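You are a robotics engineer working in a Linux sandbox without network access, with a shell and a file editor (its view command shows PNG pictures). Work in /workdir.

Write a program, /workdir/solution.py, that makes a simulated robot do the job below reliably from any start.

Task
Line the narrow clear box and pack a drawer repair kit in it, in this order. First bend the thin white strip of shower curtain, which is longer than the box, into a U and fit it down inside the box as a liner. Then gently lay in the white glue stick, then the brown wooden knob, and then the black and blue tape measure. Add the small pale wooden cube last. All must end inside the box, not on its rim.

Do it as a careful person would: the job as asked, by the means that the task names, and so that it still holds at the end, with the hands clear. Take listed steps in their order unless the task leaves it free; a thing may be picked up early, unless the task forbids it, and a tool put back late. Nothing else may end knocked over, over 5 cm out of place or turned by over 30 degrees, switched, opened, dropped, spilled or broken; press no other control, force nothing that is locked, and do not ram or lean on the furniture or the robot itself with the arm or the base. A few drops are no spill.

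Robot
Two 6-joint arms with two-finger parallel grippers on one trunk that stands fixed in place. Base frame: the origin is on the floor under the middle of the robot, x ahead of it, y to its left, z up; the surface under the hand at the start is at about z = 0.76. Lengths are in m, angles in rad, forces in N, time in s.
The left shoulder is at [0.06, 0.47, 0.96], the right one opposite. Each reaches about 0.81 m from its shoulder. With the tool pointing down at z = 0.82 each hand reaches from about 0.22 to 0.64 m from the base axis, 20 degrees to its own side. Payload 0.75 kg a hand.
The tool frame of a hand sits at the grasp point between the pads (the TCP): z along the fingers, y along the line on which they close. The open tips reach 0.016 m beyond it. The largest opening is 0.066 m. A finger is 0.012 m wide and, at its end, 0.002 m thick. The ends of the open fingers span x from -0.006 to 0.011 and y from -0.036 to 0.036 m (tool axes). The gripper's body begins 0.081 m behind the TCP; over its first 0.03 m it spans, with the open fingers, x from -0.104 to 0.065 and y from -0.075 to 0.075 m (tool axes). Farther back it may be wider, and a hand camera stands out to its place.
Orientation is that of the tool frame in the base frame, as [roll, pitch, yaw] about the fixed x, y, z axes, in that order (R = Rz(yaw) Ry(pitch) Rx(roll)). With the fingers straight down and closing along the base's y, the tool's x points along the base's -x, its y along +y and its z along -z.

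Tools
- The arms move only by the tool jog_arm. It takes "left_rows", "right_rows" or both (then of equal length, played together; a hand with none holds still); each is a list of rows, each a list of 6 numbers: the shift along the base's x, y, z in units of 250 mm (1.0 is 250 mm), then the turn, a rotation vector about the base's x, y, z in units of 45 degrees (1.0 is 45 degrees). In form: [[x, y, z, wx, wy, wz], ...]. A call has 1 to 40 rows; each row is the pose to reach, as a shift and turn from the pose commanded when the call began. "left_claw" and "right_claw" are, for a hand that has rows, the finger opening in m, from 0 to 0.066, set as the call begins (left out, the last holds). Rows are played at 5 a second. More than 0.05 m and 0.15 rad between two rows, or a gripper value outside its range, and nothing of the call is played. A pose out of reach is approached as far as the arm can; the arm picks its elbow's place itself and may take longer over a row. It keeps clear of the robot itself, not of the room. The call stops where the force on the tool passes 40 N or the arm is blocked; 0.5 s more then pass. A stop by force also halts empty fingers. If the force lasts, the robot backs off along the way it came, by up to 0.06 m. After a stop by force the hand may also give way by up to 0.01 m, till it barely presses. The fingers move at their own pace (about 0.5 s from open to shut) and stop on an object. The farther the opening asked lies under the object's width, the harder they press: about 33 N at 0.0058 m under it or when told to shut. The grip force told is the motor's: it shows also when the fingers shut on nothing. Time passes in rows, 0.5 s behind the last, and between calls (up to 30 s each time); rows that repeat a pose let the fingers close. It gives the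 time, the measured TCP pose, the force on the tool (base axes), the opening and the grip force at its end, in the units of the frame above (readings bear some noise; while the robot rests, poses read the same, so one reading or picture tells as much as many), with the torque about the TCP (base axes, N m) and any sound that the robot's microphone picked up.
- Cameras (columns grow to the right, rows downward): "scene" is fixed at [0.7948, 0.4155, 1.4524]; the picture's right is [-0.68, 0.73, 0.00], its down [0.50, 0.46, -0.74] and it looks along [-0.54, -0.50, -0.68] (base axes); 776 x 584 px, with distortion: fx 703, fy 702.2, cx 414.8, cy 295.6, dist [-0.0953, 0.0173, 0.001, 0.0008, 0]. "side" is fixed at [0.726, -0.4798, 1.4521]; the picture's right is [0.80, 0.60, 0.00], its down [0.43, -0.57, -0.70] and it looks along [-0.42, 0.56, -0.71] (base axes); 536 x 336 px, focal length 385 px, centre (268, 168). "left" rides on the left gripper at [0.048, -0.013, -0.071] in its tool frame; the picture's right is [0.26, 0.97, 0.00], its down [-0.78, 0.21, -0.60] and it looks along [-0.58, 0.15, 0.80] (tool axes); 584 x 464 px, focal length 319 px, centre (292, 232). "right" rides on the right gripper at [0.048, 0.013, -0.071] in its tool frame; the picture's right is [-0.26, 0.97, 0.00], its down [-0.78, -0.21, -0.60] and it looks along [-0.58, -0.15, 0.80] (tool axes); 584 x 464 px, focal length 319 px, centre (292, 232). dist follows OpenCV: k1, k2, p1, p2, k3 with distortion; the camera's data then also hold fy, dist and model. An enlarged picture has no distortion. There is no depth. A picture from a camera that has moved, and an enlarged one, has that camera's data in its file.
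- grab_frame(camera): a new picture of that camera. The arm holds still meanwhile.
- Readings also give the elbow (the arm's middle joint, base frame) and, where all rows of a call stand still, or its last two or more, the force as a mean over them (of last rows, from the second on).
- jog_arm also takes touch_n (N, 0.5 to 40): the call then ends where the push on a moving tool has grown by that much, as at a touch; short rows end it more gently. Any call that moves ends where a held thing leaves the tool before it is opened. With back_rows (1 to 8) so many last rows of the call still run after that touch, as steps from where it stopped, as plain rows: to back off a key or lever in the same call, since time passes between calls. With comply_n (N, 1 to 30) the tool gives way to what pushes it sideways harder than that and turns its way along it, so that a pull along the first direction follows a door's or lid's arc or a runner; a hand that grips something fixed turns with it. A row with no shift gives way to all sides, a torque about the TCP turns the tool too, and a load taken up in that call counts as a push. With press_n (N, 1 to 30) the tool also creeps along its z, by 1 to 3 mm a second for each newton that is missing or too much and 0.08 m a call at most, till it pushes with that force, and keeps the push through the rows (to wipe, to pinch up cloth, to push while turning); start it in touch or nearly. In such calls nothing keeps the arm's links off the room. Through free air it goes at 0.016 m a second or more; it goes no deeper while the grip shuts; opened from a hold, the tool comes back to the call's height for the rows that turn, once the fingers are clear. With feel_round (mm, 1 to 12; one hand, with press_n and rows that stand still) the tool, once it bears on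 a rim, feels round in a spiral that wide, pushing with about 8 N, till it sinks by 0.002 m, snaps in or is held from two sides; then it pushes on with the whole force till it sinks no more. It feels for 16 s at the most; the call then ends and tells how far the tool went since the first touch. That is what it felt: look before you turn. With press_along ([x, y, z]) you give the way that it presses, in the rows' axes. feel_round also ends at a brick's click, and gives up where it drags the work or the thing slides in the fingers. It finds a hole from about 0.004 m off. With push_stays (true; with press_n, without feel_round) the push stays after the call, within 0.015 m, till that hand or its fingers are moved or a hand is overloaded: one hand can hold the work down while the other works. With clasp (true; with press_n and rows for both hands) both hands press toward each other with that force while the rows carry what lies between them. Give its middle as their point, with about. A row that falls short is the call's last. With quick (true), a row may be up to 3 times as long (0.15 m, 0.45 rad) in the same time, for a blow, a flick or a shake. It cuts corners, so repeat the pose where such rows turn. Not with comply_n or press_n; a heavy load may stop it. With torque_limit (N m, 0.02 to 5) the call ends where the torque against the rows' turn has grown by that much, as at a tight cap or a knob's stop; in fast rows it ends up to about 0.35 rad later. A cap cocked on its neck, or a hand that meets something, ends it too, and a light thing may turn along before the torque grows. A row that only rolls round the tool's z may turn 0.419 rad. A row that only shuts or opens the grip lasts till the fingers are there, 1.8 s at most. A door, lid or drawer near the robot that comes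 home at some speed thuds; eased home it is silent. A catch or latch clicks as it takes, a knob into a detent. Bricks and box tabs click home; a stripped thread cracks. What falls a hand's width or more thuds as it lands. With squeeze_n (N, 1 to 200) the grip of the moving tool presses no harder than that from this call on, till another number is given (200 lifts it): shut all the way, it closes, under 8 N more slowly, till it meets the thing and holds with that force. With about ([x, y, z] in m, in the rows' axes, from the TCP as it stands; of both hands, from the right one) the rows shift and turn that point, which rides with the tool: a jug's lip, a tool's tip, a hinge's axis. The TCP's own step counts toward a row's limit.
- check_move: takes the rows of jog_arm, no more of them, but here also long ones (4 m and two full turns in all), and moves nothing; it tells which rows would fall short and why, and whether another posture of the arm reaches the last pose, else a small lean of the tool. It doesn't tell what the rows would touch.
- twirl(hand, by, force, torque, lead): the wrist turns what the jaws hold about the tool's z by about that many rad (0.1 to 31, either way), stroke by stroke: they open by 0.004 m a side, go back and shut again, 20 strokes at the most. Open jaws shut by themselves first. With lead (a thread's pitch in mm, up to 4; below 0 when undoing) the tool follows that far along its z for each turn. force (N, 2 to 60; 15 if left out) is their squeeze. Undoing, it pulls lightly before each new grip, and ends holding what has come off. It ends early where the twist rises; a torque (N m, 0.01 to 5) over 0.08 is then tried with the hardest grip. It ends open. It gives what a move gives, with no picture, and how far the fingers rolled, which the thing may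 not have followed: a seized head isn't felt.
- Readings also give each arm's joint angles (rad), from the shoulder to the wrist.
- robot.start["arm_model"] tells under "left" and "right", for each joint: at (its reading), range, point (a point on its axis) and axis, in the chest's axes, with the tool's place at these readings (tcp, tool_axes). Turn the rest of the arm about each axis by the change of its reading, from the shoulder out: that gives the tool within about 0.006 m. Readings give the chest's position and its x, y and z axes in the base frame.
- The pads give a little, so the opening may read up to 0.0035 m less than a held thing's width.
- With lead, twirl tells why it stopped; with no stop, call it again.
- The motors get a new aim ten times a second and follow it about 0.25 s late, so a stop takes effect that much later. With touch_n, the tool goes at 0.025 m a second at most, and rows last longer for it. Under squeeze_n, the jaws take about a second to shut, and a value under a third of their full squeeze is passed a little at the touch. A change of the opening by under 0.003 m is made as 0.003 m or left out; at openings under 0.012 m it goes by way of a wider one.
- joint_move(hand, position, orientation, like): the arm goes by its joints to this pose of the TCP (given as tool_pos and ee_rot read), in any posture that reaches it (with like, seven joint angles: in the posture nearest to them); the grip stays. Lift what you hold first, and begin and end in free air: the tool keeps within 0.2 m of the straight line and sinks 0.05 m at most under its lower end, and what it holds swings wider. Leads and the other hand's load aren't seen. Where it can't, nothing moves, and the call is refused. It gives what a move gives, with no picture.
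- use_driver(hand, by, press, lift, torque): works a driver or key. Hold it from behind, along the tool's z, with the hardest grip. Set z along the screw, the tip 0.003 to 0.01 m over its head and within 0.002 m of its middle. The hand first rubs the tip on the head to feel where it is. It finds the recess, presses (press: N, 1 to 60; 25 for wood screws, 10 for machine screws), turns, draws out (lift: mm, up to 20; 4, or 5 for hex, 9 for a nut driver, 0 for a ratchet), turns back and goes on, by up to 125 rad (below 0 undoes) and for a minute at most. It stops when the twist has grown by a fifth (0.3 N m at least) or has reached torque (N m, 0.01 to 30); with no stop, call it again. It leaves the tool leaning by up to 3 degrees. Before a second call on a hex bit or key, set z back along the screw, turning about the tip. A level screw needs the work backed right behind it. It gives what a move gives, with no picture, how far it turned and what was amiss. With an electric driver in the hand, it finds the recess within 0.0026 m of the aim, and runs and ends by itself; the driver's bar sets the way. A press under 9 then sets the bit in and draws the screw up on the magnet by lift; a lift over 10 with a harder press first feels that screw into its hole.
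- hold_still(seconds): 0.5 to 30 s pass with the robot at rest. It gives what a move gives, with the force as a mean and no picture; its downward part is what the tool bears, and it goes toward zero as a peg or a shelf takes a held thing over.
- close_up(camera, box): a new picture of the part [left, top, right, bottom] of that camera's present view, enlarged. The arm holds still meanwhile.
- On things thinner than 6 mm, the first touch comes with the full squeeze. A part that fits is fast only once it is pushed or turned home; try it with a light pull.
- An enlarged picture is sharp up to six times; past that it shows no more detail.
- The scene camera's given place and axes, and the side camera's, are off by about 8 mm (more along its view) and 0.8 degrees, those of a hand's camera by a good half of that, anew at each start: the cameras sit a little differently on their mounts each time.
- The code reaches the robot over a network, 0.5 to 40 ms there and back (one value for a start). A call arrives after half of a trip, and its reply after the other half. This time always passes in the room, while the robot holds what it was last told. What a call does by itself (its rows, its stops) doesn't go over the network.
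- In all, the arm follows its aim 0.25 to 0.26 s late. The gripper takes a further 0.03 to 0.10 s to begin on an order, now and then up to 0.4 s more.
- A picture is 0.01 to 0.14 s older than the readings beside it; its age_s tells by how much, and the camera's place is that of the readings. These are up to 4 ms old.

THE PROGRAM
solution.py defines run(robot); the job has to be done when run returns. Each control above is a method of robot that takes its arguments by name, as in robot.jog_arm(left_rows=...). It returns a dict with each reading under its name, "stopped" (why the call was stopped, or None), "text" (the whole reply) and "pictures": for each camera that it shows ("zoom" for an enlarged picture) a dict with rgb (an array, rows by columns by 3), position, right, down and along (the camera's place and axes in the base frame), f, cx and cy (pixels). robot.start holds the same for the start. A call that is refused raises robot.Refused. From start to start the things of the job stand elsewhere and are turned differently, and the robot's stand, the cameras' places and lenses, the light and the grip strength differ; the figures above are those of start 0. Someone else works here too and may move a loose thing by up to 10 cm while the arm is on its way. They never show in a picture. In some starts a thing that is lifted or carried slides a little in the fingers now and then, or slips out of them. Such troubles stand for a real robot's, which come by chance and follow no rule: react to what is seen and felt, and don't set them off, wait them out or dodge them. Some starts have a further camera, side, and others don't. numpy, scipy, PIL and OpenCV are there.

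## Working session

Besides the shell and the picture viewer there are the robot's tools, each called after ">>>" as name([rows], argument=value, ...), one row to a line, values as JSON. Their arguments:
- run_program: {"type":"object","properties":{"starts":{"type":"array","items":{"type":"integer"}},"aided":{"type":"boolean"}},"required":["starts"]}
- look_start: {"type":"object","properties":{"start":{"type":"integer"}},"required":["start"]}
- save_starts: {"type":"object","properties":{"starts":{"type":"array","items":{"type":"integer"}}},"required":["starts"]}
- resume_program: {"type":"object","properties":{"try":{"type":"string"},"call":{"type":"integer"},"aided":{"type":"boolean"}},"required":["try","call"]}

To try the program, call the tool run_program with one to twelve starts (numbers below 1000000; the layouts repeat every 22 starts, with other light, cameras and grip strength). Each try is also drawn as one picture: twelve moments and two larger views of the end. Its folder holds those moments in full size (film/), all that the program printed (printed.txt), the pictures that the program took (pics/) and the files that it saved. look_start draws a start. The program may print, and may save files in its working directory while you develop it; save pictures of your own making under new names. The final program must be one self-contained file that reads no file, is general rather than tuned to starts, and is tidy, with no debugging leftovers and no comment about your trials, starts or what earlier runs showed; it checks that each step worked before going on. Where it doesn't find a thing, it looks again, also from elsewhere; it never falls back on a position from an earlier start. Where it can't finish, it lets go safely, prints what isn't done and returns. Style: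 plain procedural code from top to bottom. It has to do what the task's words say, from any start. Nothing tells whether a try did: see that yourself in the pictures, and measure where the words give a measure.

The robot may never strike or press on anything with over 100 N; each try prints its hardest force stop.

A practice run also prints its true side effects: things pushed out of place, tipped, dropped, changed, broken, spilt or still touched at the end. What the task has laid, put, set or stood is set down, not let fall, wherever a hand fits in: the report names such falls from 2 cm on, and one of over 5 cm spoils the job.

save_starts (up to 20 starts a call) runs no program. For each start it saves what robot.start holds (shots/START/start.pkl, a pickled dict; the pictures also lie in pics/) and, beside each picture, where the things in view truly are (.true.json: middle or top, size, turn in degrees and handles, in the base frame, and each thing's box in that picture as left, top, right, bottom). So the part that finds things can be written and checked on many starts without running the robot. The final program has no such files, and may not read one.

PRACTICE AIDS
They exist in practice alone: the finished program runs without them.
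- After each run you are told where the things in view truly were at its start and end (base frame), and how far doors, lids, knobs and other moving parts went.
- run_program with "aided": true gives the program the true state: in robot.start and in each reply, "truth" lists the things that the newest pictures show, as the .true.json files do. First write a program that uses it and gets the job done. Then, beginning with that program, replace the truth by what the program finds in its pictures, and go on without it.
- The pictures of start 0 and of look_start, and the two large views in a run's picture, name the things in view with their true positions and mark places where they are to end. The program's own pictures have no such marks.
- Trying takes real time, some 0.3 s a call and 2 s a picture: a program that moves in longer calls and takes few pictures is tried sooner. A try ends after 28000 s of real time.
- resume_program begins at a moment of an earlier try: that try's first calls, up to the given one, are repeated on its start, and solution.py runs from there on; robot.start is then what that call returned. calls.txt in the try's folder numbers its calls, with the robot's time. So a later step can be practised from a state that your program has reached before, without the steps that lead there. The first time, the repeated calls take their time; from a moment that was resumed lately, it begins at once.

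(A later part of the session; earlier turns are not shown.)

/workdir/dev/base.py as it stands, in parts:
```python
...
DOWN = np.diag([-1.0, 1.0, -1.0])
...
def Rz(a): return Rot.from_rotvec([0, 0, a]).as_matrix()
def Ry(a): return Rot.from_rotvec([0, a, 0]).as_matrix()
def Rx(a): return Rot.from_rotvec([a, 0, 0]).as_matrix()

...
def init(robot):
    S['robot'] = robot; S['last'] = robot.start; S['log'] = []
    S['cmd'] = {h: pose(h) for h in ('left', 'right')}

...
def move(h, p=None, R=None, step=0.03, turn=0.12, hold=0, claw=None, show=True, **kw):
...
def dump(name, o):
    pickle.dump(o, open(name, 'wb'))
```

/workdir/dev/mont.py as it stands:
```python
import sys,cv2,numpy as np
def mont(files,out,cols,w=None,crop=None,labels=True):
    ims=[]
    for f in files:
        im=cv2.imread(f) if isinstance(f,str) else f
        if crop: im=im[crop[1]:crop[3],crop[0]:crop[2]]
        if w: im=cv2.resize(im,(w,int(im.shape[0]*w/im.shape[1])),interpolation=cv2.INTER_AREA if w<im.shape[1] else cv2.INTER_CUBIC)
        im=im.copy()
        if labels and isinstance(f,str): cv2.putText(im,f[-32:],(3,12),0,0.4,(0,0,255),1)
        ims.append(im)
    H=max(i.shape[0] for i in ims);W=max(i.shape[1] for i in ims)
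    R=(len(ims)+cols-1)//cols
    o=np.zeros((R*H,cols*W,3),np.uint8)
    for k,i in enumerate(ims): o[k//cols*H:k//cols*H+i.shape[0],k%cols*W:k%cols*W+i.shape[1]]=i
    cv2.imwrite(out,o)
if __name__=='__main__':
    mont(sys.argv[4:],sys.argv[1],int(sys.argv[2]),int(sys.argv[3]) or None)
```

```bash
cd /workdir; cat > dev/pnp.py <<'E'
import pickle,sys,numpy as np,itertools
from scipy.spatial.transform import Rotation as Rot
from scipy.optimize import least_squares
np.set_printoptions(suppress=True,linewidth=200,precision=2)
def camR(p): 
    M=np.array([p['right'],p['down'],p['along']]).T
    u,s,v=np.linalg.svd(M); return u@v
def proj(P,C,R,p):
    q=(P-C)@R
    return np.c_[p['f']*q[:,0]/q[:,2]+p['cx'],p['f']*q[:,1]/q[:,2]+p['cy']]
def model(t):
    c=np.array(t['centre']); n=t['name']
    if 'own_corners' in t: return np.array(t['own_corners'])
    s=np.array(t['size'])
    if n in('trial board','wooden block'):
        return c+Rot.from_euler('z',t['yaw'],degrees=True).apply(np.array(list(itertools.product([-.5,.5],repeat=3)))*s)
    if 'gem' in n and 'cluster' not in n:
        a=np.arange(16)*np.pi/8
        return c+np.c_[np.cos(a)*s[0]/2,np.sin(a)*s[0]/2,0*a]
    if n=='gem cluster':
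        a=np.arange(16)*np.pi/8
        return c+np.c_[np.cos(a)*s[0]/2,np.sin(a)*s[0]/2,0*a]
def solve(pic,truth,verbose=False):
    H,W=pic['rgb'].shape[:2]
    obs=[(t['name'],model(t),np.array(t['box'],float)) for t in truth if 'box' in t and model(t) is not None]
    C0=np.array(pic['position']);R0=camR(pic)
    def res(x,full=False):
        R=Rot.from_rotvec(x[3:6]).as_matrix()@R0; o=[];f=[]
        for n,P,b in obs:
            u=proj(P,C0+x[:3],R,pic); pb=np.r_[u.min(0),u.max(0)]
            ok=(b>1)&(b<np.array([W,H,W,H])-2)
            d=pb-b
            if 'gem' in n:
                d=(d[:2]+d[2:])/2*(ok[:2]&ok[2:])*(0.3 if 'cluster' in n else 1)
            else: d=(d+np.array([-1,-1,1,1])*x[6])*ok
            o+=list(d);f.append((n,d.round(1)))
        if full: return f
        return np.r_[o,x[:3]*20,x[3:6]*3,(x[6]-3)*0.3]
    r=least_squares(res,np.r_[np.zeros(6),3],loss='soft_l1')
    if verbose: print(res(r.x,True),r.x[6])
    cov=np.linalg.inv(r.jac.T@r.jac)
    return C0+r.x[:3],Rot.from_rotvec(r.x[3:6]).as_matrix()@R0,np.sqrt(np.mean(r.fun**2)),np.sqrt(np.diag(cov))
if __name__=='__main__':
  for d in sys.argv[1:]:
    st,out=pickle.load(open(d+'/cal.pkl','rb'))
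    for k,o in enumerate(out):
        pic=o['pic'];h=o['h']
        C,R,e,sd=solve(pic,o['truth'],k==0)
        C0=np.array(pic['position']);R0=camR(pic)
        p=np.array(o['st'][h+'_tool_pos']);T=Rot.from_euler('xyz',o['st'][h+'_ee_rot']).as_matrix()
        dR=R@R0.T
        ptrue=C+dR@(p-C0)
        w=Rot.from_matrix(dR).as_rotvec()
        print(h,p,'dTCP',((ptrue-p)*1e3).round(1),'rot base',np.degrees(w),'tool',np.degrees(T.T@w),'rms %.1f'%e,'sd',(sd[:3]*1e3).round(1),np.degrees(sd[3:6]).round(1))
E
python3 dev/pnp.py runs/005_start0 runs/005_start1
```

```text
[] 3.0
right [ 0.33 -0.15  0.99] dTCP [0. 0. 0.] rot base [0. 0. 0.] tool [0. 0. 0.] rms 0.0 sd [50. 50. 50.] [19.1 19.1 19.1]
right [ 0.33 -0.15  0.93] dTCP [0. 0. 0.] rot base [0. 0. 0.] tool [0. 0. 0.] rms 0.0 sd [50. 50. 50.] [19.1 19.1 19.1]
right [ 0.33 -0.    0.92] dTCP [-0. -0.  0.] rot base [0. 0. 0.] tool [0. 0. 0.] rms 0.0 sd [50. 50. 50.] [19.1 19.1 19.1]
right [0.4  0.   0.92] dTCP [-0.  0.  0.] rot base [0. 0. 0.] tool [0. 0. 0.] rms 0.0 sd [50. 50. 50.] [19.1 19.1 19.1]
right [ 0.33 -0.    0.9 ] dTCP [-0.  0.  0.] rot base [0. 0. 0.] tool [0. 0. 0.] rms 0.0 sd [50. 50. 50.] [19.1 19.1 19.1]
right [ 0.33 -0.    0.98] dTCP [ 0. -0.  0.] rot base [0. 0. 0.] tool [0. 0. 0.] rms 0.0 sd [50. 50. 50.] [19.1 19.1 19.1]
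right [ 0.4  -0.1   0.96] dTCP [0. 0. 0.] rot base [0. 0. 0.] tool [0. 0. 0.] rms 0.0 sd [50. 50. 50.] [19.1 19.1 19.1]
right [ 0.4  -0.25  0.89] dTCP [0. 0. 0.] rot base [0. 0. 0.] tool [0. 0. 0.] rms 0.0 sd [50. 50. 50.] [19.1 19.1 19.1]
right [ 0.28 -0.25  0.9 ] dTCP [0. 0. 0.] rot base [0. 0. 0.] tool [0. 0. 0.] rms 0.0 sd [50. 50. 50.] [19.1 19.1 19.1]
right [ 0.35 -0.2   0.9 ] dTCP [0. 0. 0.] rot base [0. 0. 0.] tool [0. 0. 0.] rms 0.0 sd [50. 50. 50.] [19.1 19.1 19.1]
right [ 0.4  -0.11  0.9 ] dTCP [0. 0. 0.] rot base [0. 0. 0.] tool [0. 0. 0.] rms 0.0 sd [50. 50. 50.] [19.1 19.1 19.1]
right [ 0.4 -0.1  0.9] dTCP [ 0. -0.  0.] rot base [0. 0. 0.] tool [0. 0. 0.] rms 0.0 sd [50. 50. 50.] [19.1 19.1 19.1]
right [ 0.4  -0.01  0.89] dTCP [-0. -0.  0.] rot base [0. 0. 0.] tool [0. 0. 0.] rms 0.0 sd [50. 50. 50.] [19.1 19.1 19.1]
right [ 0.39 -0.01  0.87] dTCP [0. 0. 0.] rot base [0. 0. 0.] tool [0. 0. 0.] rms 0.0 sd [50. 50. 50.] [19.1 19.1 19.1]
left [0.33 0.15 1.  ] dTCP [ 0. -0.  0.] rot base [0. 0. 0.] tool [0. 0. 0.] rms 0.0 sd [50. 50. 50.] [19.1 19.1 19.1]
left [0.33 0.15 0.93] dTCP [0. 0. 0.] rot base [0. 0. 0.] tool [0. 0. 0.] rms 0.0 sd [50. 50. 50.] [19.1 19.1 19.1]
left [0.33 0.   0.92] dTCP [0. 0. 0.] rot base [0. 0. 0.] tool [0. 0. 0.] rms 0.0 sd [50. 50. 50.] [19.1 19.1 19.1]
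left [0.4  0.   0.92] dTCP [ 0.  0. -0.] rot base [0. 0. 0.] tool [0. 0. 0.] rms 0.0 sd [50. 50. 50.] [19.1 19.1 19.1]
left [0.33 0.01 0.9 ] dTCP [0. 0. 0.] rot base [0. 0. 0.] tool [0. 0. 0.] rms 0.0 sd [50. 50. 50.] [19.1 19.1 19.1]
left [0.33 0.   0.98] dTCP [ 0. -0.  0.] rot base [0. 0. 0.] tool [0. 0. 0.] rms 0.0 sd [50. 50. 50.] [19.1 19.1 19.1]
left [0.4  0.1  0.96] dTCP [ 0.  0. -0.] rot base [0. 0. 0.] tool [0. 0. 0.] rms 0.0 sd [50. 50. 50.] [19.1 19.1 19.1]
left [0.4  0.25 0.89] dTCP [0. 0. 0.] rot base [0. 0. 0.] tool [0. 0. 0.] rms 0.0 sd [50. 50. 50.] [19.1 19.1 19.1]
left [0.28 0.25 0.9 ] dTCP [ 0.  0. -0.] rot base [0. 0. 0.] tool [0. 0. 0.] rms 0.0 sd [50. 50. 50.] [19.1 19.1 19.1]
left [0.34 0.2  0.9 ] dTCP [ 0. -0.  0.] rot base [0. 0. 0.] tool [0. 0. 0.] rms 0.0 sd [50. 50. 50.] [19.1 19.1 19.1]
left [0.4  0.11 0.9 ] dTCP [0. 0. 0.] rot base [0. 0. 0.] tool [0. 0. 0.] rms 0.0 sd [50. 50. 50.] [19.1 19.1 19.1]
left [0.4 0.1 0.9] dTCP [ 0. -0.  0.] rot base [0. 0. 0.] tool [0. 0. 0.] rms 0.0 sd [50. 50. 50.] [19.1 19.1 19.1]
left [0.4  0.01 0.9 ] dTCP [0. 0. 0.] rot base [0. 0. 0.] tool [0. 0. 0.] rms 0.0 sd [50. 50. 50.] [19.1 19.1 19.1]
left [0.4  0.01 0.88] dTCP [-0. -0.  0.] rot base [0. 0. 0.] tool [0. 0. 0.] rms 0.0 sd [50. 50. 50.] [19.1 19.1 19.1]
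[] 3.0
right [ 0.33 -0.15  0.99] dTCP [-0.  0.  0.] rot base [0. 0. 0.] tool [0. 0. 0.] rms 0.0 sd [50. 50. 50.] [19.1 19.1 19.1]
right [ 0.33 -0.15  0.93] dTCP [0. 0. 0.] rot base [0. 0. 0.] tool [0. 0. 0.] rms 0.0 sd [50. 50. 50.] [19.1 19.1 19.1]
right [ 0.33 -0.    0.92] dTCP [0. 0. 0.] rot base [0. 0. 0.] tool [0. 0. 0.] rms 0.0 sd [50. 50. 50.] [19.1 19.1 19.1]
right [ 0.4  -0.    0.92] dTCP [-0.  0.  0.] rot base [0. 0. 0.] tool [0. 0. 0.] rms 0.0 sd [50. 50. 50.] [19.1 19.1 19.1]
right [ 0.33 -0.    0.9 ] dTCP [ 0. -0.  0.] rot base [0. 0. 0.] tool [0. 0. 0.] rms 0.0 sd [50. 50. 50.] [19.1 19.1 19.1]
right [ 0.33 -0.    0.98] dTCP [ 0. -0.  0.] rot base [0. 0. 0.] tool [0. 0. 0.] rms 0.0 sd [50. 50. 50.] [19.1 19.1 19.1]
right [ 0.4  -0.1   0.96] dTCP [-0.  0.  0.] rot base [0. 0. 0.] tool [0. 0. 0.] rms 0.0 sd [50. 50. 50.] [19.1 19.1 19.1]
right [ 0.4  -0.25  0.89] dTCP [0. 0. 0.] rot base [0. 0. 0.] tool [0. 0. 0.] rms 0.0 sd [50. 50. 50.] [19.1 19.1 19.1]
right [ 0.28 -0.25  0.9 ] dTCP [0. 0. 0.] rot base [0. 0. 0.] tool [0. 0. 0.] rms 0.0 sd [50. 50. 50.] [19.1 19.1 19.1]
right [ 0.35 -0.2   0.9 ] dTCP [0. 0. 0.] rot base [0. 0. 0.] tool [0. 0. 0.] rms 0.0 sd [50. 50. 50.] [19.1 19.1 19.1]
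right [ 0.4 -0.1  0.9] dTCP [0. 0. 0.] rot base [0. 0. 0.] tool [0. 0. 0.] rms 0.0 sd [50. 50. 50.] [19.1 19.1 19.1]
right [ 0.4 -0.1  0.9] dTCP [ 0.  0. -0.] rot base [0. 0. 0.] tool [0. 0. 0.] rms 0.0 sd [50. 50. 50.] [19.1 19.1 19.1]
right [ 0.4  -0.01  0.89] dTCP [ 0. -0.  0.] rot base [0. 0. 0.] tool [0. 0. 0.] rms 0.0 sd [50. 50. 50.] [19.1 19.1 19.1]
right [ 0.39 -0.01  0.88] dTCP [ 0. -0.  0.] rot base [0. 0. 0.] tool [0. 0. 0.] rms 0.0 sd [50. 50. 50.] [19.1 19.1 19.1]
left [0.33 0.15 1.  ] dTCP [0. 0. 0.] rot base [0. 0. 0.] tool [0. 0. 0.] rms 0.0 sd [50. 50. 50.] [19.1 19.1 19.1]
left [0.33 0.15 0.93] dTCP [ 0.  0. -0.] rot base [0. 0. 0.] tool [0. 0. 0.] rms 0.0 sd [50. 50. 50.] [19.1 19.1 19.1]
left [0.33 0.   0.92] dTCP [ 0. -0.  0.] rot base [0. 0. 0.] tool [0. 0. 0.] rms 0.0 sd [50. 50. 50.] [19.1 19.1 19.1]
left [0.4  0.   0.92] dTCP [0. 0. 0.] rot base [0. 0. 0.] tool [0. 0. 0.] rms 0.0 sd [50. 50. 50.] [19.1 19.1 19.1]
left [0.33 0.   0.9 ] dTCP [ 0. -0.  0.] rot base [0. 0. 0.] tool [0. 0. 0.] rms 0.0 sd [50. 50. 50.] [19.1 19.1 19.1]
left [0.33 0.   0.98] dTCP [-0.  0.  0.] rot base [0. 0. 0.] tool [0. 0. 0.] rms 0.0 sd [50. 50. 50.] [19.1 19.1 19.1]
left [0.4  0.1  0.96] dTCP [0. 0. 0.] rot base [0. 0. 0.] tool [0. 0. 0.] rms 0.0 sd [50. 50. 50.] [19.1 19.1 19.1]
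left [0.4  0.25 0.89] dTCP [0. 0. 0.] rot base [0. 0. 0.] tool [0. 0. 0.] rms 0.0 sd [50. 50. 50.] [19.1 19.1 19.1]
left [0.28 0.25 0.9 ] dTCP [ 0.  0. -0.] rot base [0. 0. 0.] tool [0. 0. 0.] rms 0.0 sd [50. 50. 50.] [19.1 19.1 19.1]
left [0.35 0.2  0.9 ] dTCP [0. 0. 0.] rot base [0. 0. 0.] tool [0. 0. 0.] rms 0.0 sd [50. 50. 50.] [19.1 19.1 19.1]
left [0.4 0.1 0.9] dTCP [ 0. -0.  0.] rot base [0. 0. 0.] tool [0. 0. 0.] rms 0.0 sd [50. 50. 50.] [19.1 19.1 19.1]
left [0.4 0.1 0.9] dTCP [0. 0. 0.] rot base [0. 0. 0.] tool [0. 0. 0.] rms 0.0 sd [50. 50. 50.] [19.1 19.1 19.1]
left [0.4  0.01 0.9 ] dTCP [ 0.  0. -0.] rot base [0. 0. 0.] tool [0. 0. 0.] rms 0.0 sd [50. 50. 50.] [19.1 19.1 19.1]
left [0.4  0.01 0.88] dTCP [ 0. -0.  0.] rot base [0. 0. 0.] tool [0. 0. 0.] rms 0.0 sd [50. 50. 50.] [19.1 19.1 19.1]
```

```bash
cd /workdir; cat > dev/pnp2.py <<'E'
from pnp import *
import json
for s in range(16):
    st=pickle.load(open(f'shots/{s}/start.pkl','rb'))
    for h in('right','left'):
        pic=st['pictures'][h]; tr=json.load(open(f'shots/{s}/pics/000_{h}.true.json'))['things']
        C,R,e,sd=solve(pic,tr,s==1)
        C0=np.array(pic['position']);R0=camR(pic)
        p=np.array(st[h+'_tool_pos']);T=Rot.from_euler('xyz',st[h+'_ee_rot']).as_matrix()
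        dR=R@R0.T
        ptrue=C+dR@(p-C0)
        w=Rot.from_matrix(dR).as_rotvec()
        if h=='right': print(s,h,p,'dTCP',((ptrue-p)*1e3).round(1),'rot base',np.degrees(w),'rms %.1f'%e,'sd',(sd[:3]*1e3).round(1),np.degrees(sd[3:6]).round(1), 'mount',((C0-p)@T*1e3).round(1),pic['f'])
E
cd dev; (cd ..; PYTHONPATH=dev python3 dev/pnp2.py); cd ..; python3 dev/mont.py /tmp/m.png 5 400 $(ls runs/005_start1/pics/*.png | tail -n +5 | sed -n '1,3p;5p;7,11p;13p;15,17p;21,26p;28p')
```

```text
0 right [ 0.33 -0.12  1.01] dTCP [ -5.9  -9.4 -21.9] rot base [-2.98 -1.7   2.41] rms 0.6 sd [3.9 9.8 4.6] [1.9 0.7 0.2] mount [ 48.7  13.7 -70.2] 319.2
[('shower curtain scrap', array([4.6, 0.9, 0.4, 0.1])), ('wooden block', array([-0.8, -0.1,  0.2, -0.2])), ('trial board', array([-1.4, -0. ,  0.2, -0.4])), ('gem cluster', array([-0.2,  0.1])), ('gem cluster', array([-1.2, -0.4]))] 0.10857777788200104
1 right [ 0.28 -0.09  1.08] dTCP [ 14.1 -26.   13.5] rot base [ 1.03 -0.76  2.11] rms 1.1 sd [6.3 6.4 1.5] [0.7 0.8 0.3] mount [ 48.8  13.2 -70.3] 319.2
[('shower curtain scrap', array([-0. , -0. ,  0.1,  0.4])), ('trial board', array([-0.1, -0. ,  0.2, -0.4])), ('clear gem', array([0.2, 0.3])), ('clear gem', array([-0. ,  0.1])), ('clear gem', array([ 0.3, -0.3])), ('clear gem', array([-0.2, -0.3])), ('black gem', array([-0.6,  0.4]))] -3.562569794942284
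2 right [ 0.33 -0.13  1.01] dTCP [ -2.7 -95.2 -20.8] rot base [18.8  -0.25  3.03] rms 2.1 sd [7.2 5.1 5.3] [1.  1.4 0.5] mount [ 47.9  13.8 -70.4] 319.2
3 right [ 0.38 -0.18  1.01] dTCP [15.4 -3.9 49.7] rot base [0.07 4.71 5.39] rms 0.6 sd [43.8 22.3 20.4] [3.  6.6 1.4] mount [ 49.2  13.8 -69.1] 319.2
4 right [ 0.39 -0.24  1.01] dTCP [ 80.4 -81.8  46.3] rot base [16.32 14.65  1.14] rms 10.8 sd [17.8 13.   4.9] [1.7 3.  0.7] mount [ 48.2  11.9 -70.6] 319.2
5 right [ 0.31 -0.17  1.1 ] dTCP [-11.2 -48.7  -4.6] rot base [11.08 -2.33  2.85] rms 1.4 sd [7.1 6.8 3.3] [0.8 1.  0.3] mount [ 48.7  13.3 -70.2] 319.2
6 right [ 0.33 -0.12  1.05] dTCP [-34.3 -75.9   1.3] rot base [18.56 -4.59  2.  ] rms 3.1 sd [10.6 18.4  9.8] [2.6 1.9 1.1] mount [ 47.6  12.  -70.5] 319.2
7 right [ 0.33 -0.12  1.01] dTCP [ 10.2 -65.9  14.6] rot base [12.79  4.22  2.59] rms 4.4 sd [7.6 7.3 2. ] [0.9 1.3 0.5] mount [ 47.9  14.  -70.3] 319.2
8 right [ 0.32 -0.16  1.1 ] dTCP [-3.2 -3.6 -5.4] rot base [-3.94 -1.07  4.03] rms 0.4 sd [ 8.2 25.3  6.6] [3.5 1.2 0.5] mount [ 47.5  11.8 -70.2] 319.2
9 right [ 0.34 -0.1   1.01] dTCP [-27.3 -91.3  -4.9] rot base [18.04 -2.83  2.65] rms 3.1 sd [4.8 5.  3.6] [0.8 0.9 0.3] mount [ 48.6  13.8 -70.3] 319.2
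10 right [ 0.33 -0.13  1.01] dTCP [  0.2 -12.5  -1.3] rot base [-0.5  -2.82  6.28] rms 1.2 sd [ 4.4 25.4  6.5] [4.5 0.9 0.5] mount [ 47.3  11.8 -70.7] 319.2
11 right [ 0.33 -0.12  1.01] dTCP [ 43.1 -92.6  37.4] rot base [17.8   6.78  1.63] rms 6.7 sd [11.3 12.4  3.5] [1.5 1.6 0.7] mount [ 48.5  11.8 -70.2] 319.2
12 right [ 0.32 -0.15  1.05] dTCP [5.3 7.  5.1] rot base [-2.53 -3.22  3.21] rms 0.3 sd [ 7.2 10.9  4.2] [1.5 1.2 0.4] mount [ 48.6  11.5 -70.2] 319.2
13 right [ 0.33 -0.13  1.01] dTCP [-16.7  -2.9 -11.4] rot base [-3.31 -2.52  0.31] rms 0.8 sd [5.1 4.5 3.4] [0.8 0.9 0.2] mount [ 48.9  13.6 -70.5] 319.2
14 right [ 0.34 -0.1   1.04] dTCP [ 51.4 -40.   34.1] rot base [ 8.89 11.1   1.59] rms 5.3 sd [16.  11.7  1.9] [1.3 2.3 0.6] mount [ 47.   13.  -70.5] 319.2
15 right [ 0.38 -0.18  1.01] dTCP [-37.4 -44.6 -27.8] rot base [  3.09 -10.17   3.3 ] rms 3.5 sd [5.6 3.7 3.3] [0.7 1.2 0.2] mount [ 47.3  13.5 -70.4] 319.2
```

View /tmp/m.png

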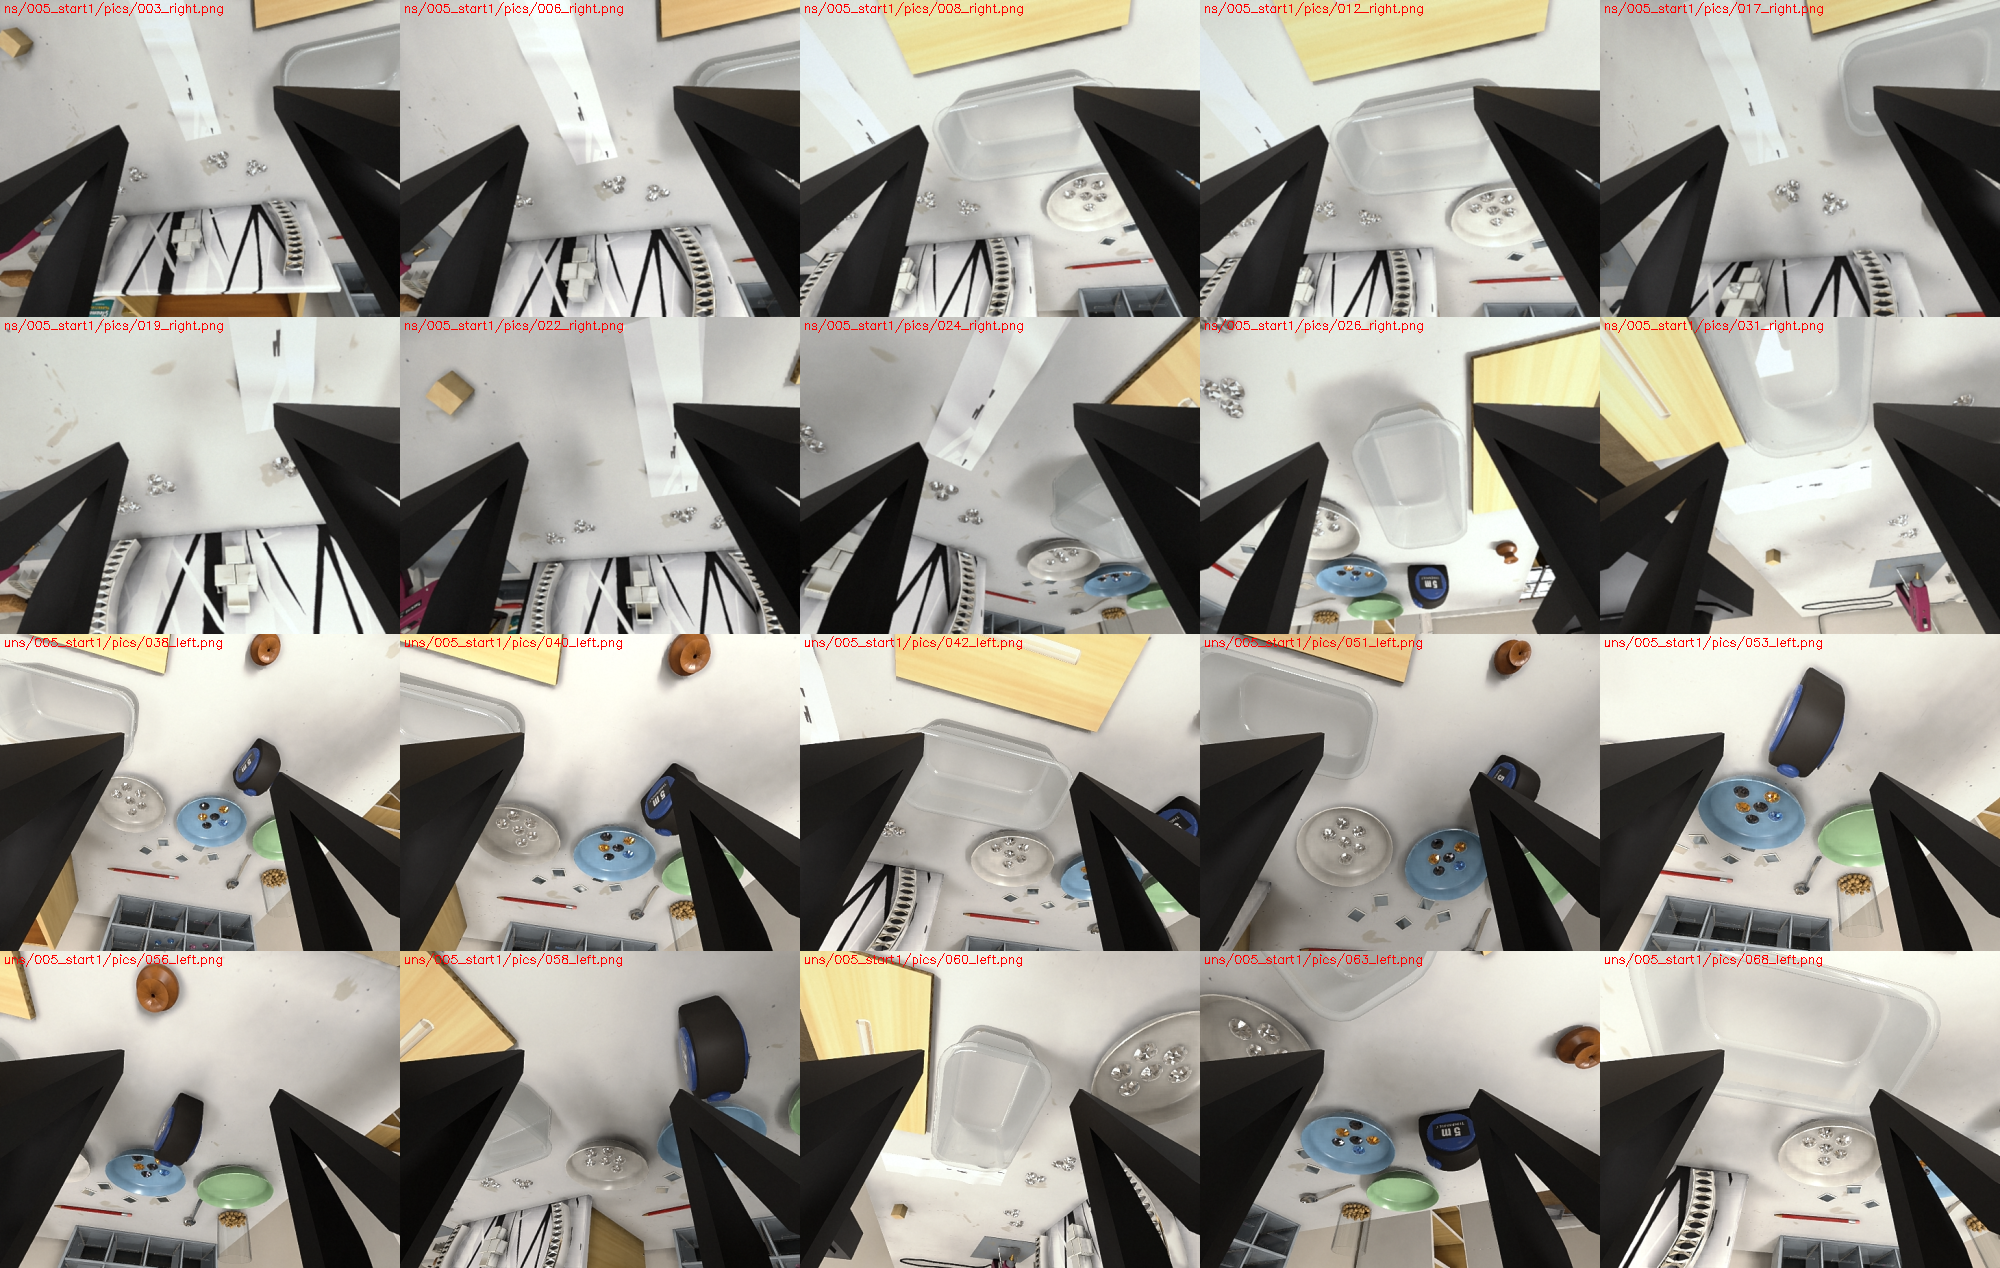

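```bash
cd /workdir; cat > dev/ba0.py <<'E'
import pickle,sys,numpy as np,cv2,time
from scipy.spatial.transform import Rotation as Rot
from scipy.optimize import least_squares
from scipy import sparse,ndimage as ndi
np.set_printoptions(suppress=True,linewidth=200,precision=2)
def camR(p): 
    M=np.array([p['right'],p['down'],p['along']]).T
    u,s,v=np.linalg.svd(M); return u@v
def finger_mask(ims):
    g=np.max([cv2.GaussianBlur(i,(0,0),1.5).max(2) for i in ims],0)
    return cv2.dilate((g<75).astype(np.uint8),np.ones((9,9),np.uint8))>0
def feats(rgb,mask):
    g=cv2.cvtColor(rgb,cv2.COLOR_RGB2GRAY)
    s=cv2.SIFT_create(1500,contrastThreshold=0.008,edgeThreshold=8,enable_precise_upscale=True)
    k,d=s.detectAndCompute(g,(~mask).astype(np.uint8))
    d=np.sqrt(d/d.sum(1,keepdims=True))
    return np.array([a.pt for a in k]),d,np.array([a.size for a in k])
def rays(p,u): 
    v=np.c_[(u[:,0]+.5-p['cx'])/p['f'],(u[:,1]+.5-p['cy'])/p['f'],np.ones(len(u))]
    return v
def match(a,b):
    D=a['d']@b['d'].T
    j=D.argmax(1); i=np.arange(len(j)); best=D[i,j]
    mutual=D.argmax(0)[j]==i
    D[i,j]=0; second=D.max(1)
    ok=mutual&((2-2*best)<0.8**2*(2-2*second))
    i,j=i[ok],j[ok]
    va=a['v'][i]@a['R'].T; vb=b['v'][j]@b['R'].T
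    va/=np.linalg.norm(va,axis=1)[:,None];vb/=np.linalg.norm(vb,axis=1)[:,None]
    if len(i)<10: return i[:0],j[:0]
    E,m=cv2.findEssentialMat(a['v'][i,:2],b['v'][j,:2],np.eye(3),cv2.USAC_MAGSAC,0.999,1.2/320)
    if m is None or m.sum()<12: return i[:0],j[:0]
    m=m.ravel()>0
    return i[m],j[m]
def tri(Cs,vs):
    vs=vs/np.linalg.norm(vs,axis=1)[:,None]
    A=np.eye(3)[None]-vs[:,:,None]*vs[:,None,:]
    return np.linalg.solve(A.sum(0)+1e-9*np.eye(3),np.einsum('nij,nj->i',A,Cs))
def build(out):
    F=[]
    for h in('right','left'):
        m=finger_mask([o['pic']['rgb'] for o in out if o['h']==h])
        for o in out:
            if o['h']!=h: continue
            u,d,sz=feats(o['pic']['rgb'],m)
            F.append(dict(h=h,u=u,d=d,sz=sz,v=rays(o['pic'],u),R=camR(o['pic']),C=np.array(o['pic']['position']),o=o))
    par={}
    def find(x):
        while par.setdefault(x,x)!=x: x=par[x]
        return x
    M=np.zeros((len(F),len(F)),int)
    for a in range(len(F)):
        for b in range(a):
            i,j=match(F[a],F[b]); M[a,b]=M[b,a]=len(i)
            if len(i)<15: continue
            for x,y in zip(i,j): par[find((a,x))]=find((b,y))
    T={}
    for x in list(par): T.setdefault(find(x),[]).append(x)
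    T=[t for t in T.values() if len({a for a,_ in t})==len(t) and len(t)>=3]
    print(M.max(1),len(T))
    return F,T
def ba(F,T):
    P=[];T2=[]
    for t in T:
        Cs=np.array([F[a]['C'] for a,_ in t]);vs=np.array([F[a]['R']@F[a]['v'][i] for a,i in t])
        X=tri(Cs,vs)
        if np.ptp(Cs,axis=0).max()>0.04 and 0.6<X[2]<1.0 and all(((X-Cs)*vs).sum(1)>0.03): P.append(X);T2.append(t)
    P=np.array(P);T=T2
    ci=np.array([a for t in T for a,_ in t]);pi=np.array([k for k,t in enumerate(T) for _ in t]);uv=np.array([F[a]['v'][i,:2] for t in T for a,i in t])
    sg=np.array([max(1,F[a]['sz'][i]/4) for t in T for a,i in t])
    C0=np.array([f['C'] for f in F]);R0=np.array([f['R'] for f in F]);n=len(F)
    x=np.zeros((n,6)); 
    for it in range(40):
        R=Rot.from_rotvec(x[:,3:]).as_matrix()@R0;C=C0+x[:,:3]
        d=P[pi]-C[ci]; q=np.einsum('ni,nij->nj',d,R[ci]); z=q[:,2]
        r=(q[:,:2]/z[:,None]-uv)*320/sg[:,None]
        Jq=np.zeros((len(z),2,3));Jq[:,0,0]=Jq[:,1,1]=1/z;Jq[:,:,2]=-q[:,:2]/z[:,None]**2;Jq*=320/sg[:,None,None]
        JP=Jq@R[ci].transpose(0,2,1)
        Jc=np.concatenate([-JP,np.cross(JP,d[:,None,:])],2)
        c=max(0.7,10*0.7**it); w=1/(1+(r**2).sum(1)/c**2)/0.5**2
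        Hpp=np.zeros((len(P),3,3));np.add.at(Hpp,pi,w[:,None,None]*JP.transpose(0,2,1)@JP);Hpp+=np.eye(3)*100
        gp=np.zeros((len(P),3));np.add.at(gp,pi,w[:,None]*np.einsum('nij,ni->nj',JP,r))
        Hcp=np.zeros((n,6,len(P),3));Hcp[ci,:,pi,:]=w[:,None,None]*Jc.transpose(0,2,1)@JP;Hcp=Hcp.reshape(6*n,len(P),3)
        Hc=np.zeros((n,6,6));np.add.at(Hc,ci,w[:,None,None]*Jc.transpose(0,2,1)@Jc)
        gc=np.zeros((n,6));np.add.at(gc,ci,w[:,None]*np.einsum('nij,ni->nj',Jc,r))
        pr=1/np.r_[[.01]*3,[.07]*3]**2
        from scipy.linalg import block_diag
        H=block_diag(*(Hc+np.diag(pr)));g=(gc+pr*x).ravel()
        Hi=np.linalg.inv(Hpp);A=np.einsum('apj,pjk->apk',Hcp,Hi).reshape(6*n,-1)
        S=H-A@Hcp.reshape(6*n,-1).T
        dx=-np.linalg.solve(S,g-A@gp.ravel())
        dP=-np.einsum('pij,pj->pi',Hi,gp+np.einsum('apj,a->pj',Hcp,dx))
        x+=dx.reshape(n,6);P+=dP
    e=np.linalg.norm(r,axis=1)
    print('med err',np.median(e),'inl',(e<1.5).mean(),np.bincount(ci[e<1.5],minlength=n))
    R=Rot.from_rotvec(x[:,3:]).as_matrix()@R0;C=C0+x[:,:3]
    return C,R,P,np.bincount(ci[e<1.5],minlength=n)
if __name__=='__main__':
  for d in sys.argv[1:]:
    st,out=pickle.load(open(d+'/cal.pkl','rb'))
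    t=time.time();F,T=build(out);C,R,P,cnt=ba(F,T);print(time.time()-t)
    pickle.dump((C,R,P,cnt),open(d+'/ba.pkl','wb'))
    for f,c,r,k in zip(F,C,R,cnt):
        o=f['o'];h=f['h']
        p=np.array(o['st'][h+'_tool_pos']);Tl=Rot.from_euler('xyz',o['st'][h+'_ee_rot']).as_matrix()
        dR=r@f['R'].T; w=Rot.from_matrix(dR).as_rotvec()
        print(h[0],p,'dTCP',((c+dR@(p-f['C'])-p)*1e3).round(1),'base',np.degrees(w),'tool',np.degrees(Tl.T@w),k)
E
python3 dev/ba0.py runs/005_start0; python3 dev/ba0.py runs/005_start1  runs/005_start2 | grep -v '^[lr] '
```

```text
[76 76 80 50 80 33 33 34 34 18 13 20 17 50 55 55 67 58 67 29 15 51 41 16 17 15 13 58] 242
med err 0.2281173271297833 inl 0.9043683589138135 [50 61 53 53 42 38 44 31 18 13  0 37  4 48 12 26 47 43 36 22  4 20  8  2  8  3  0 43]
17.159260749816895
r [ 0.33 -0.15  0.99] dTCP [-4.1  0.7 -6. ] base [-1.59  0.96 -0.96] tool [1.58 0.97 0.97] 50
r [ 0.33 -0.15  0.93] dTCP [-4.9  1.6 -4.1] base [-1.27  0.94 -0.66] tool [1.28 0.93 0.66] 61
r [ 0.33 -0.    0.92] dTCP [ 1.2 -1.  -1.8] base [-1.33  0.47 -1.27] tool [1.33 0.47 1.26] 53
r [0.4  0.   0.92] dTCP [-1.8 -4.2 -3. ] base [-1.4   0.56 -1.49] tool [1.41 0.56 1.48] 53
r [ 0.33 -0.    0.9 ] dTCP [ 0.3 -1.1 -1.7] base [-1.28  0.4  -1.14] tool [1.27 0.43 1.14] 42
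r [ 0.33 -0.    0.98] dTCP [-3.9 -4.9 -4.9] base [-1.55  0.77 -1.05] tool [1.21 0.76 1.43] 38
r [ 0.4  -0.1   0.96] dTCP [-7.5 -1.2 -4.4] base [-1.47  1.29 -0.78] tool [1.18 1.3  1.16] 44
r [ 0.4  -0.25  0.89] dTCP [-8.9  2.1 -5.5] base [-1.    1.69 -0.48] tool [1.04 1.69 0.38] 31
r [ 0.28 -0.25  0.9 ] dTCP [-4.7  5.6 -1.8] base [-1.11  1.65 -0.68] tool [1.17 1.65 0.56] 18
r [ 0.35 -0.2   0.9 ] dTCP [-8.4  3.  -3.2] base [-1.38  1.11 -0.4 ] tool [0.21 1.76 0.4 ] 13
r [ 0.4  -0.11  0.9 ] dTCP [0. 0. 0.] base [0. 0. 0.] tool [0. 0. 0.] 0
r [ 0.4 -0.1  0.9] dTCP [-2.5 -1.4 -3.5] base [-1.22  1.04 -1.31] tool [ 1.76 -0.15  1.09] 37
r [ 0.4  -0.01  0.89] dTCP [-5.9 -4.1 -4.8] base [-2.33  3.03 -1.96] tool [ 3.42 -2.14  1.46] 4
r [ 0.39 -0.01  0.87] dTCP [-0.6 -2.4 -2. ] base [-1.39  0.45 -1.41] tool [1.49 0.56 1.25] 48
l [0.33 0.15 1.  ] dTCP [6.4 2.4 1.2] base [-0.26 -1.6   4.35] tool [ 0.24 -1.62 -4.35] 12
l [0.33 0.15 0.93] dTCP [  4.5   0.8 -10.1] base [ 0.02 -3.55  4.72] tool [-0.07 -3.61 -4.67] 26
l [0.33 0.   0.92] dTCP [-1.1 -0.5  8.3] base [ 0.12 -0.96  5.76] tool [-0.14 -0.96 -5.76] 47
l [0.4  0.   0.92] dTCP [-2.4 -2.9  7.9] base [ 0.18 -1.07  5.89] tool [-0.2  -1.06 -5.89] 43
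l [0.33 0.01 0.9 ] dTCP [-1.3  0.9  8.4] base [ 0.24 -1.32  5.72] tool [-0.16 -1.14 -5.76] 36
l [0.33 0.   0.98] dTCP [-1.3  2.3  9.1] base [ 1.37 -1.27  5.27] tool [ 0.15 -1.25 -5.44] 22
l [0.4  0.1  0.96] dTCP [ 4.2 -3.8  3.9] base [ 3.05 -0.93  5.03] tool [-1.31 -0.82 -5.75] 4
l [0.4  0.25 0.89] dTCP [ 9.3 12.6  5.5] base [-2.05 -2.62  1.85] tool [ 1.88 -2.62 -2.03] 20
l [0.28 0.25 0.9 ] dTCP [15.9 11.5 17.6] base [-2.35 -0.54  3.36] tool [ 2.01 -0.53 -3.58] 8
l [0.34 0.2  0.9 ] dTCP [4.8 5.  2.9] base [ 0.69 -2.24  2.71] tool [-2.36 -1.11 -2.46] 2
l [0.4  0.11 0.9 ] dTCP [ 8.6 -9.8 -6.5] base [-0.93 -1.45  4.67] tool [-1.95 -1.04 -4.47] 8
l [0.4 0.1 0.9] dTCP [-2.1  4.9  4.5] base [ 1.46 -1.92  2.44] tool [ 0.07 -2.39 -2.46] 3
l [0.4  0.01 0.9 ] dTCP [0. 0. 0.] base [0. 0. 0.] tool [0. 0. 0.] 0
l [0.4  0.01 0.88] dTCP [-1.9 -3.  10.3] base [-0.36 -1.27  5.79] tool [-0.22 -1.12 -5.82] 43
[ 94  94 116  65 116  48  54  38  31  29  15  46   0  78  36  36  68  44  68  30  20  19  19   0   0  15  15  53] 311
med err 0.25134476795722427 inl 0.9144067796610169 [ 75  83 107  87  94  66  53  39  32  28   2  52   0  87   3   7  55  55  45  25   5   6   5   0   0   2   2  64]
11.040999412536621
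[ 99  99 131  51 131  57  54  41  41  27  25  34  13  50  69  69 113  48 113  57  22  52  52  23  23  26  26  44] 352
med err 0.2349797443430105 inl 0.9076305220883534 [74 62 70 79 56 63 49 47 36 34 13 40  0 68 30 34 75 73 64 35  8 26 18  0  0 13 10 53]
17.398143529891968
```

```bash
cd /workdir; cat > dev/kin.py <<'E'
JOINTS = [0, 1, 3, 4, 5, 6]
def make_arm(start, h):
    m = start['arm_model'][h]
    chest = np.array(start['chest position'])
    ax = np.array(m['axis'])[JOINTS]
    T = np.array(m['tool_axes']).T
    u, _, v = np.linalg.svd(T)
    return dict(at=np.array(m['at'])[JOINTS], point=np.array(m['point'])[JOINTS] + chest, axis=ax / np.linalg.norm(ax, axis=1)[:, None],
                tcp=np.array(m['tcp']) + chest, R=u @ v, range=np.array(m['range'])[JOINTS])
def fk(a, q):
    R = np.eye(3); t = np.zeros(3); axes = []; pts = []
    for Rj, p, w in zip(Rot.from_rotvec(a['axis'] * (q - a['at'])[:, None]).as_matrix(), a['point'], a['axis']):
        axes.append(R @ w); pts.append(R @ p + t)
        t = t + R @ (p - Rj @ p); R = R @ Rj
    p = R @ a['tcp'] + t; axes = np.array(axes)
    return p, R @ a['R'], np.r_[np.cross(axes, p - np.array(pts)).T, axes.T]
def ik(a, p, R, q):
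    q = np.array(q, float)
    for _ in range(60):
        p1, R1, J = fk(a, q)
        e = np.r_[p - p1, Rot.from_matrix(R @ R1.T).as_rotvec()]
        if np.abs(e).max() < 1e-5: break
        dq = np.linalg.solve(J.T @ J + 1e-5 * np.eye(6), J.T @ e)
        q += dq * min(1, 0.3 / np.abs(dq).max())
        q[2] = max(q[2], 0.1)
    return q, np.abs(e).max() < 1e-4
def joints(h, r=None):
    return np.array((r or S['last'])[h + '_joint angles'])[JOINTS]
E
cat > dev/e4.py <<'E'
def run(robot):
    init(robot)
    out = []; log = []
    rng = np.random.default_rng(1)
    for h, sg in (('right', -1), ('left', 1)):
        o = 'left' if h == 'right' else 'right'
        A = make_arm(robot.start, h)
        move(o, [0.25, -sg * 0.38, 1.05], DOWN, show=False)
        p = np.array([0.35, sg * 0.15, 0.98]); e = np.zeros(3); q = joints(h); n = 0
        while n < 36:
            k = 0.25 if n % 3 == 2 else 1
            p1 = p + k * rng.uniform(-1, 1, 3) * [0.08, 0.12, 0.06]; e1 = e + k * rng.uniform(-1, 1, 3) * [0.3, 0.3, 0.6]
            if not (0.3 < p1[0] < 0.46 and -0.06 < sg * p1[1] < 0.3 and 0.93 < p1[2] < 1.08 and -0.2 < -sg * e1[0] < 0.8 and -0.5 < e1[1] < 0.3 and abs(e1[2]) < 1.4): continue
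            R = Rx(e1[0]) @ Ry(e1[1]) @ Rz(e1[2]) @ DOWN
            q1, ok = ik(A, p1, R, q)
            if not ok or q1[2] < 0.55 or np.any(q1 < A['range'][:, 0] + 0.15) or np.any(q1 > A['range'][:, 1] - 0.15): continue
            qb = joints(h)
            r = move(h, p1, R, step=0.04, turn=0.14, hold=1, show=False)
            if 'out of reach' in r['text'] or r['stopped']: print(n, r['text'][-400:])
            p, e, q = p1, e1, q1; n += 1
            g = robot.grab_frame(camera=h)
            out.append(dict(h=h, pic=g['pictures'][h], truth=g['truth'], qc=q1, qb=qb, st={k: v for k, v in S['last'].items() if k not in ('pictures', 'truth')}))
    dump('cal.pkl', (robot.start, out))
E
cat dev/base.py dev/kin.py dev/e4.py > solution.py
```

```text
(no output)
```

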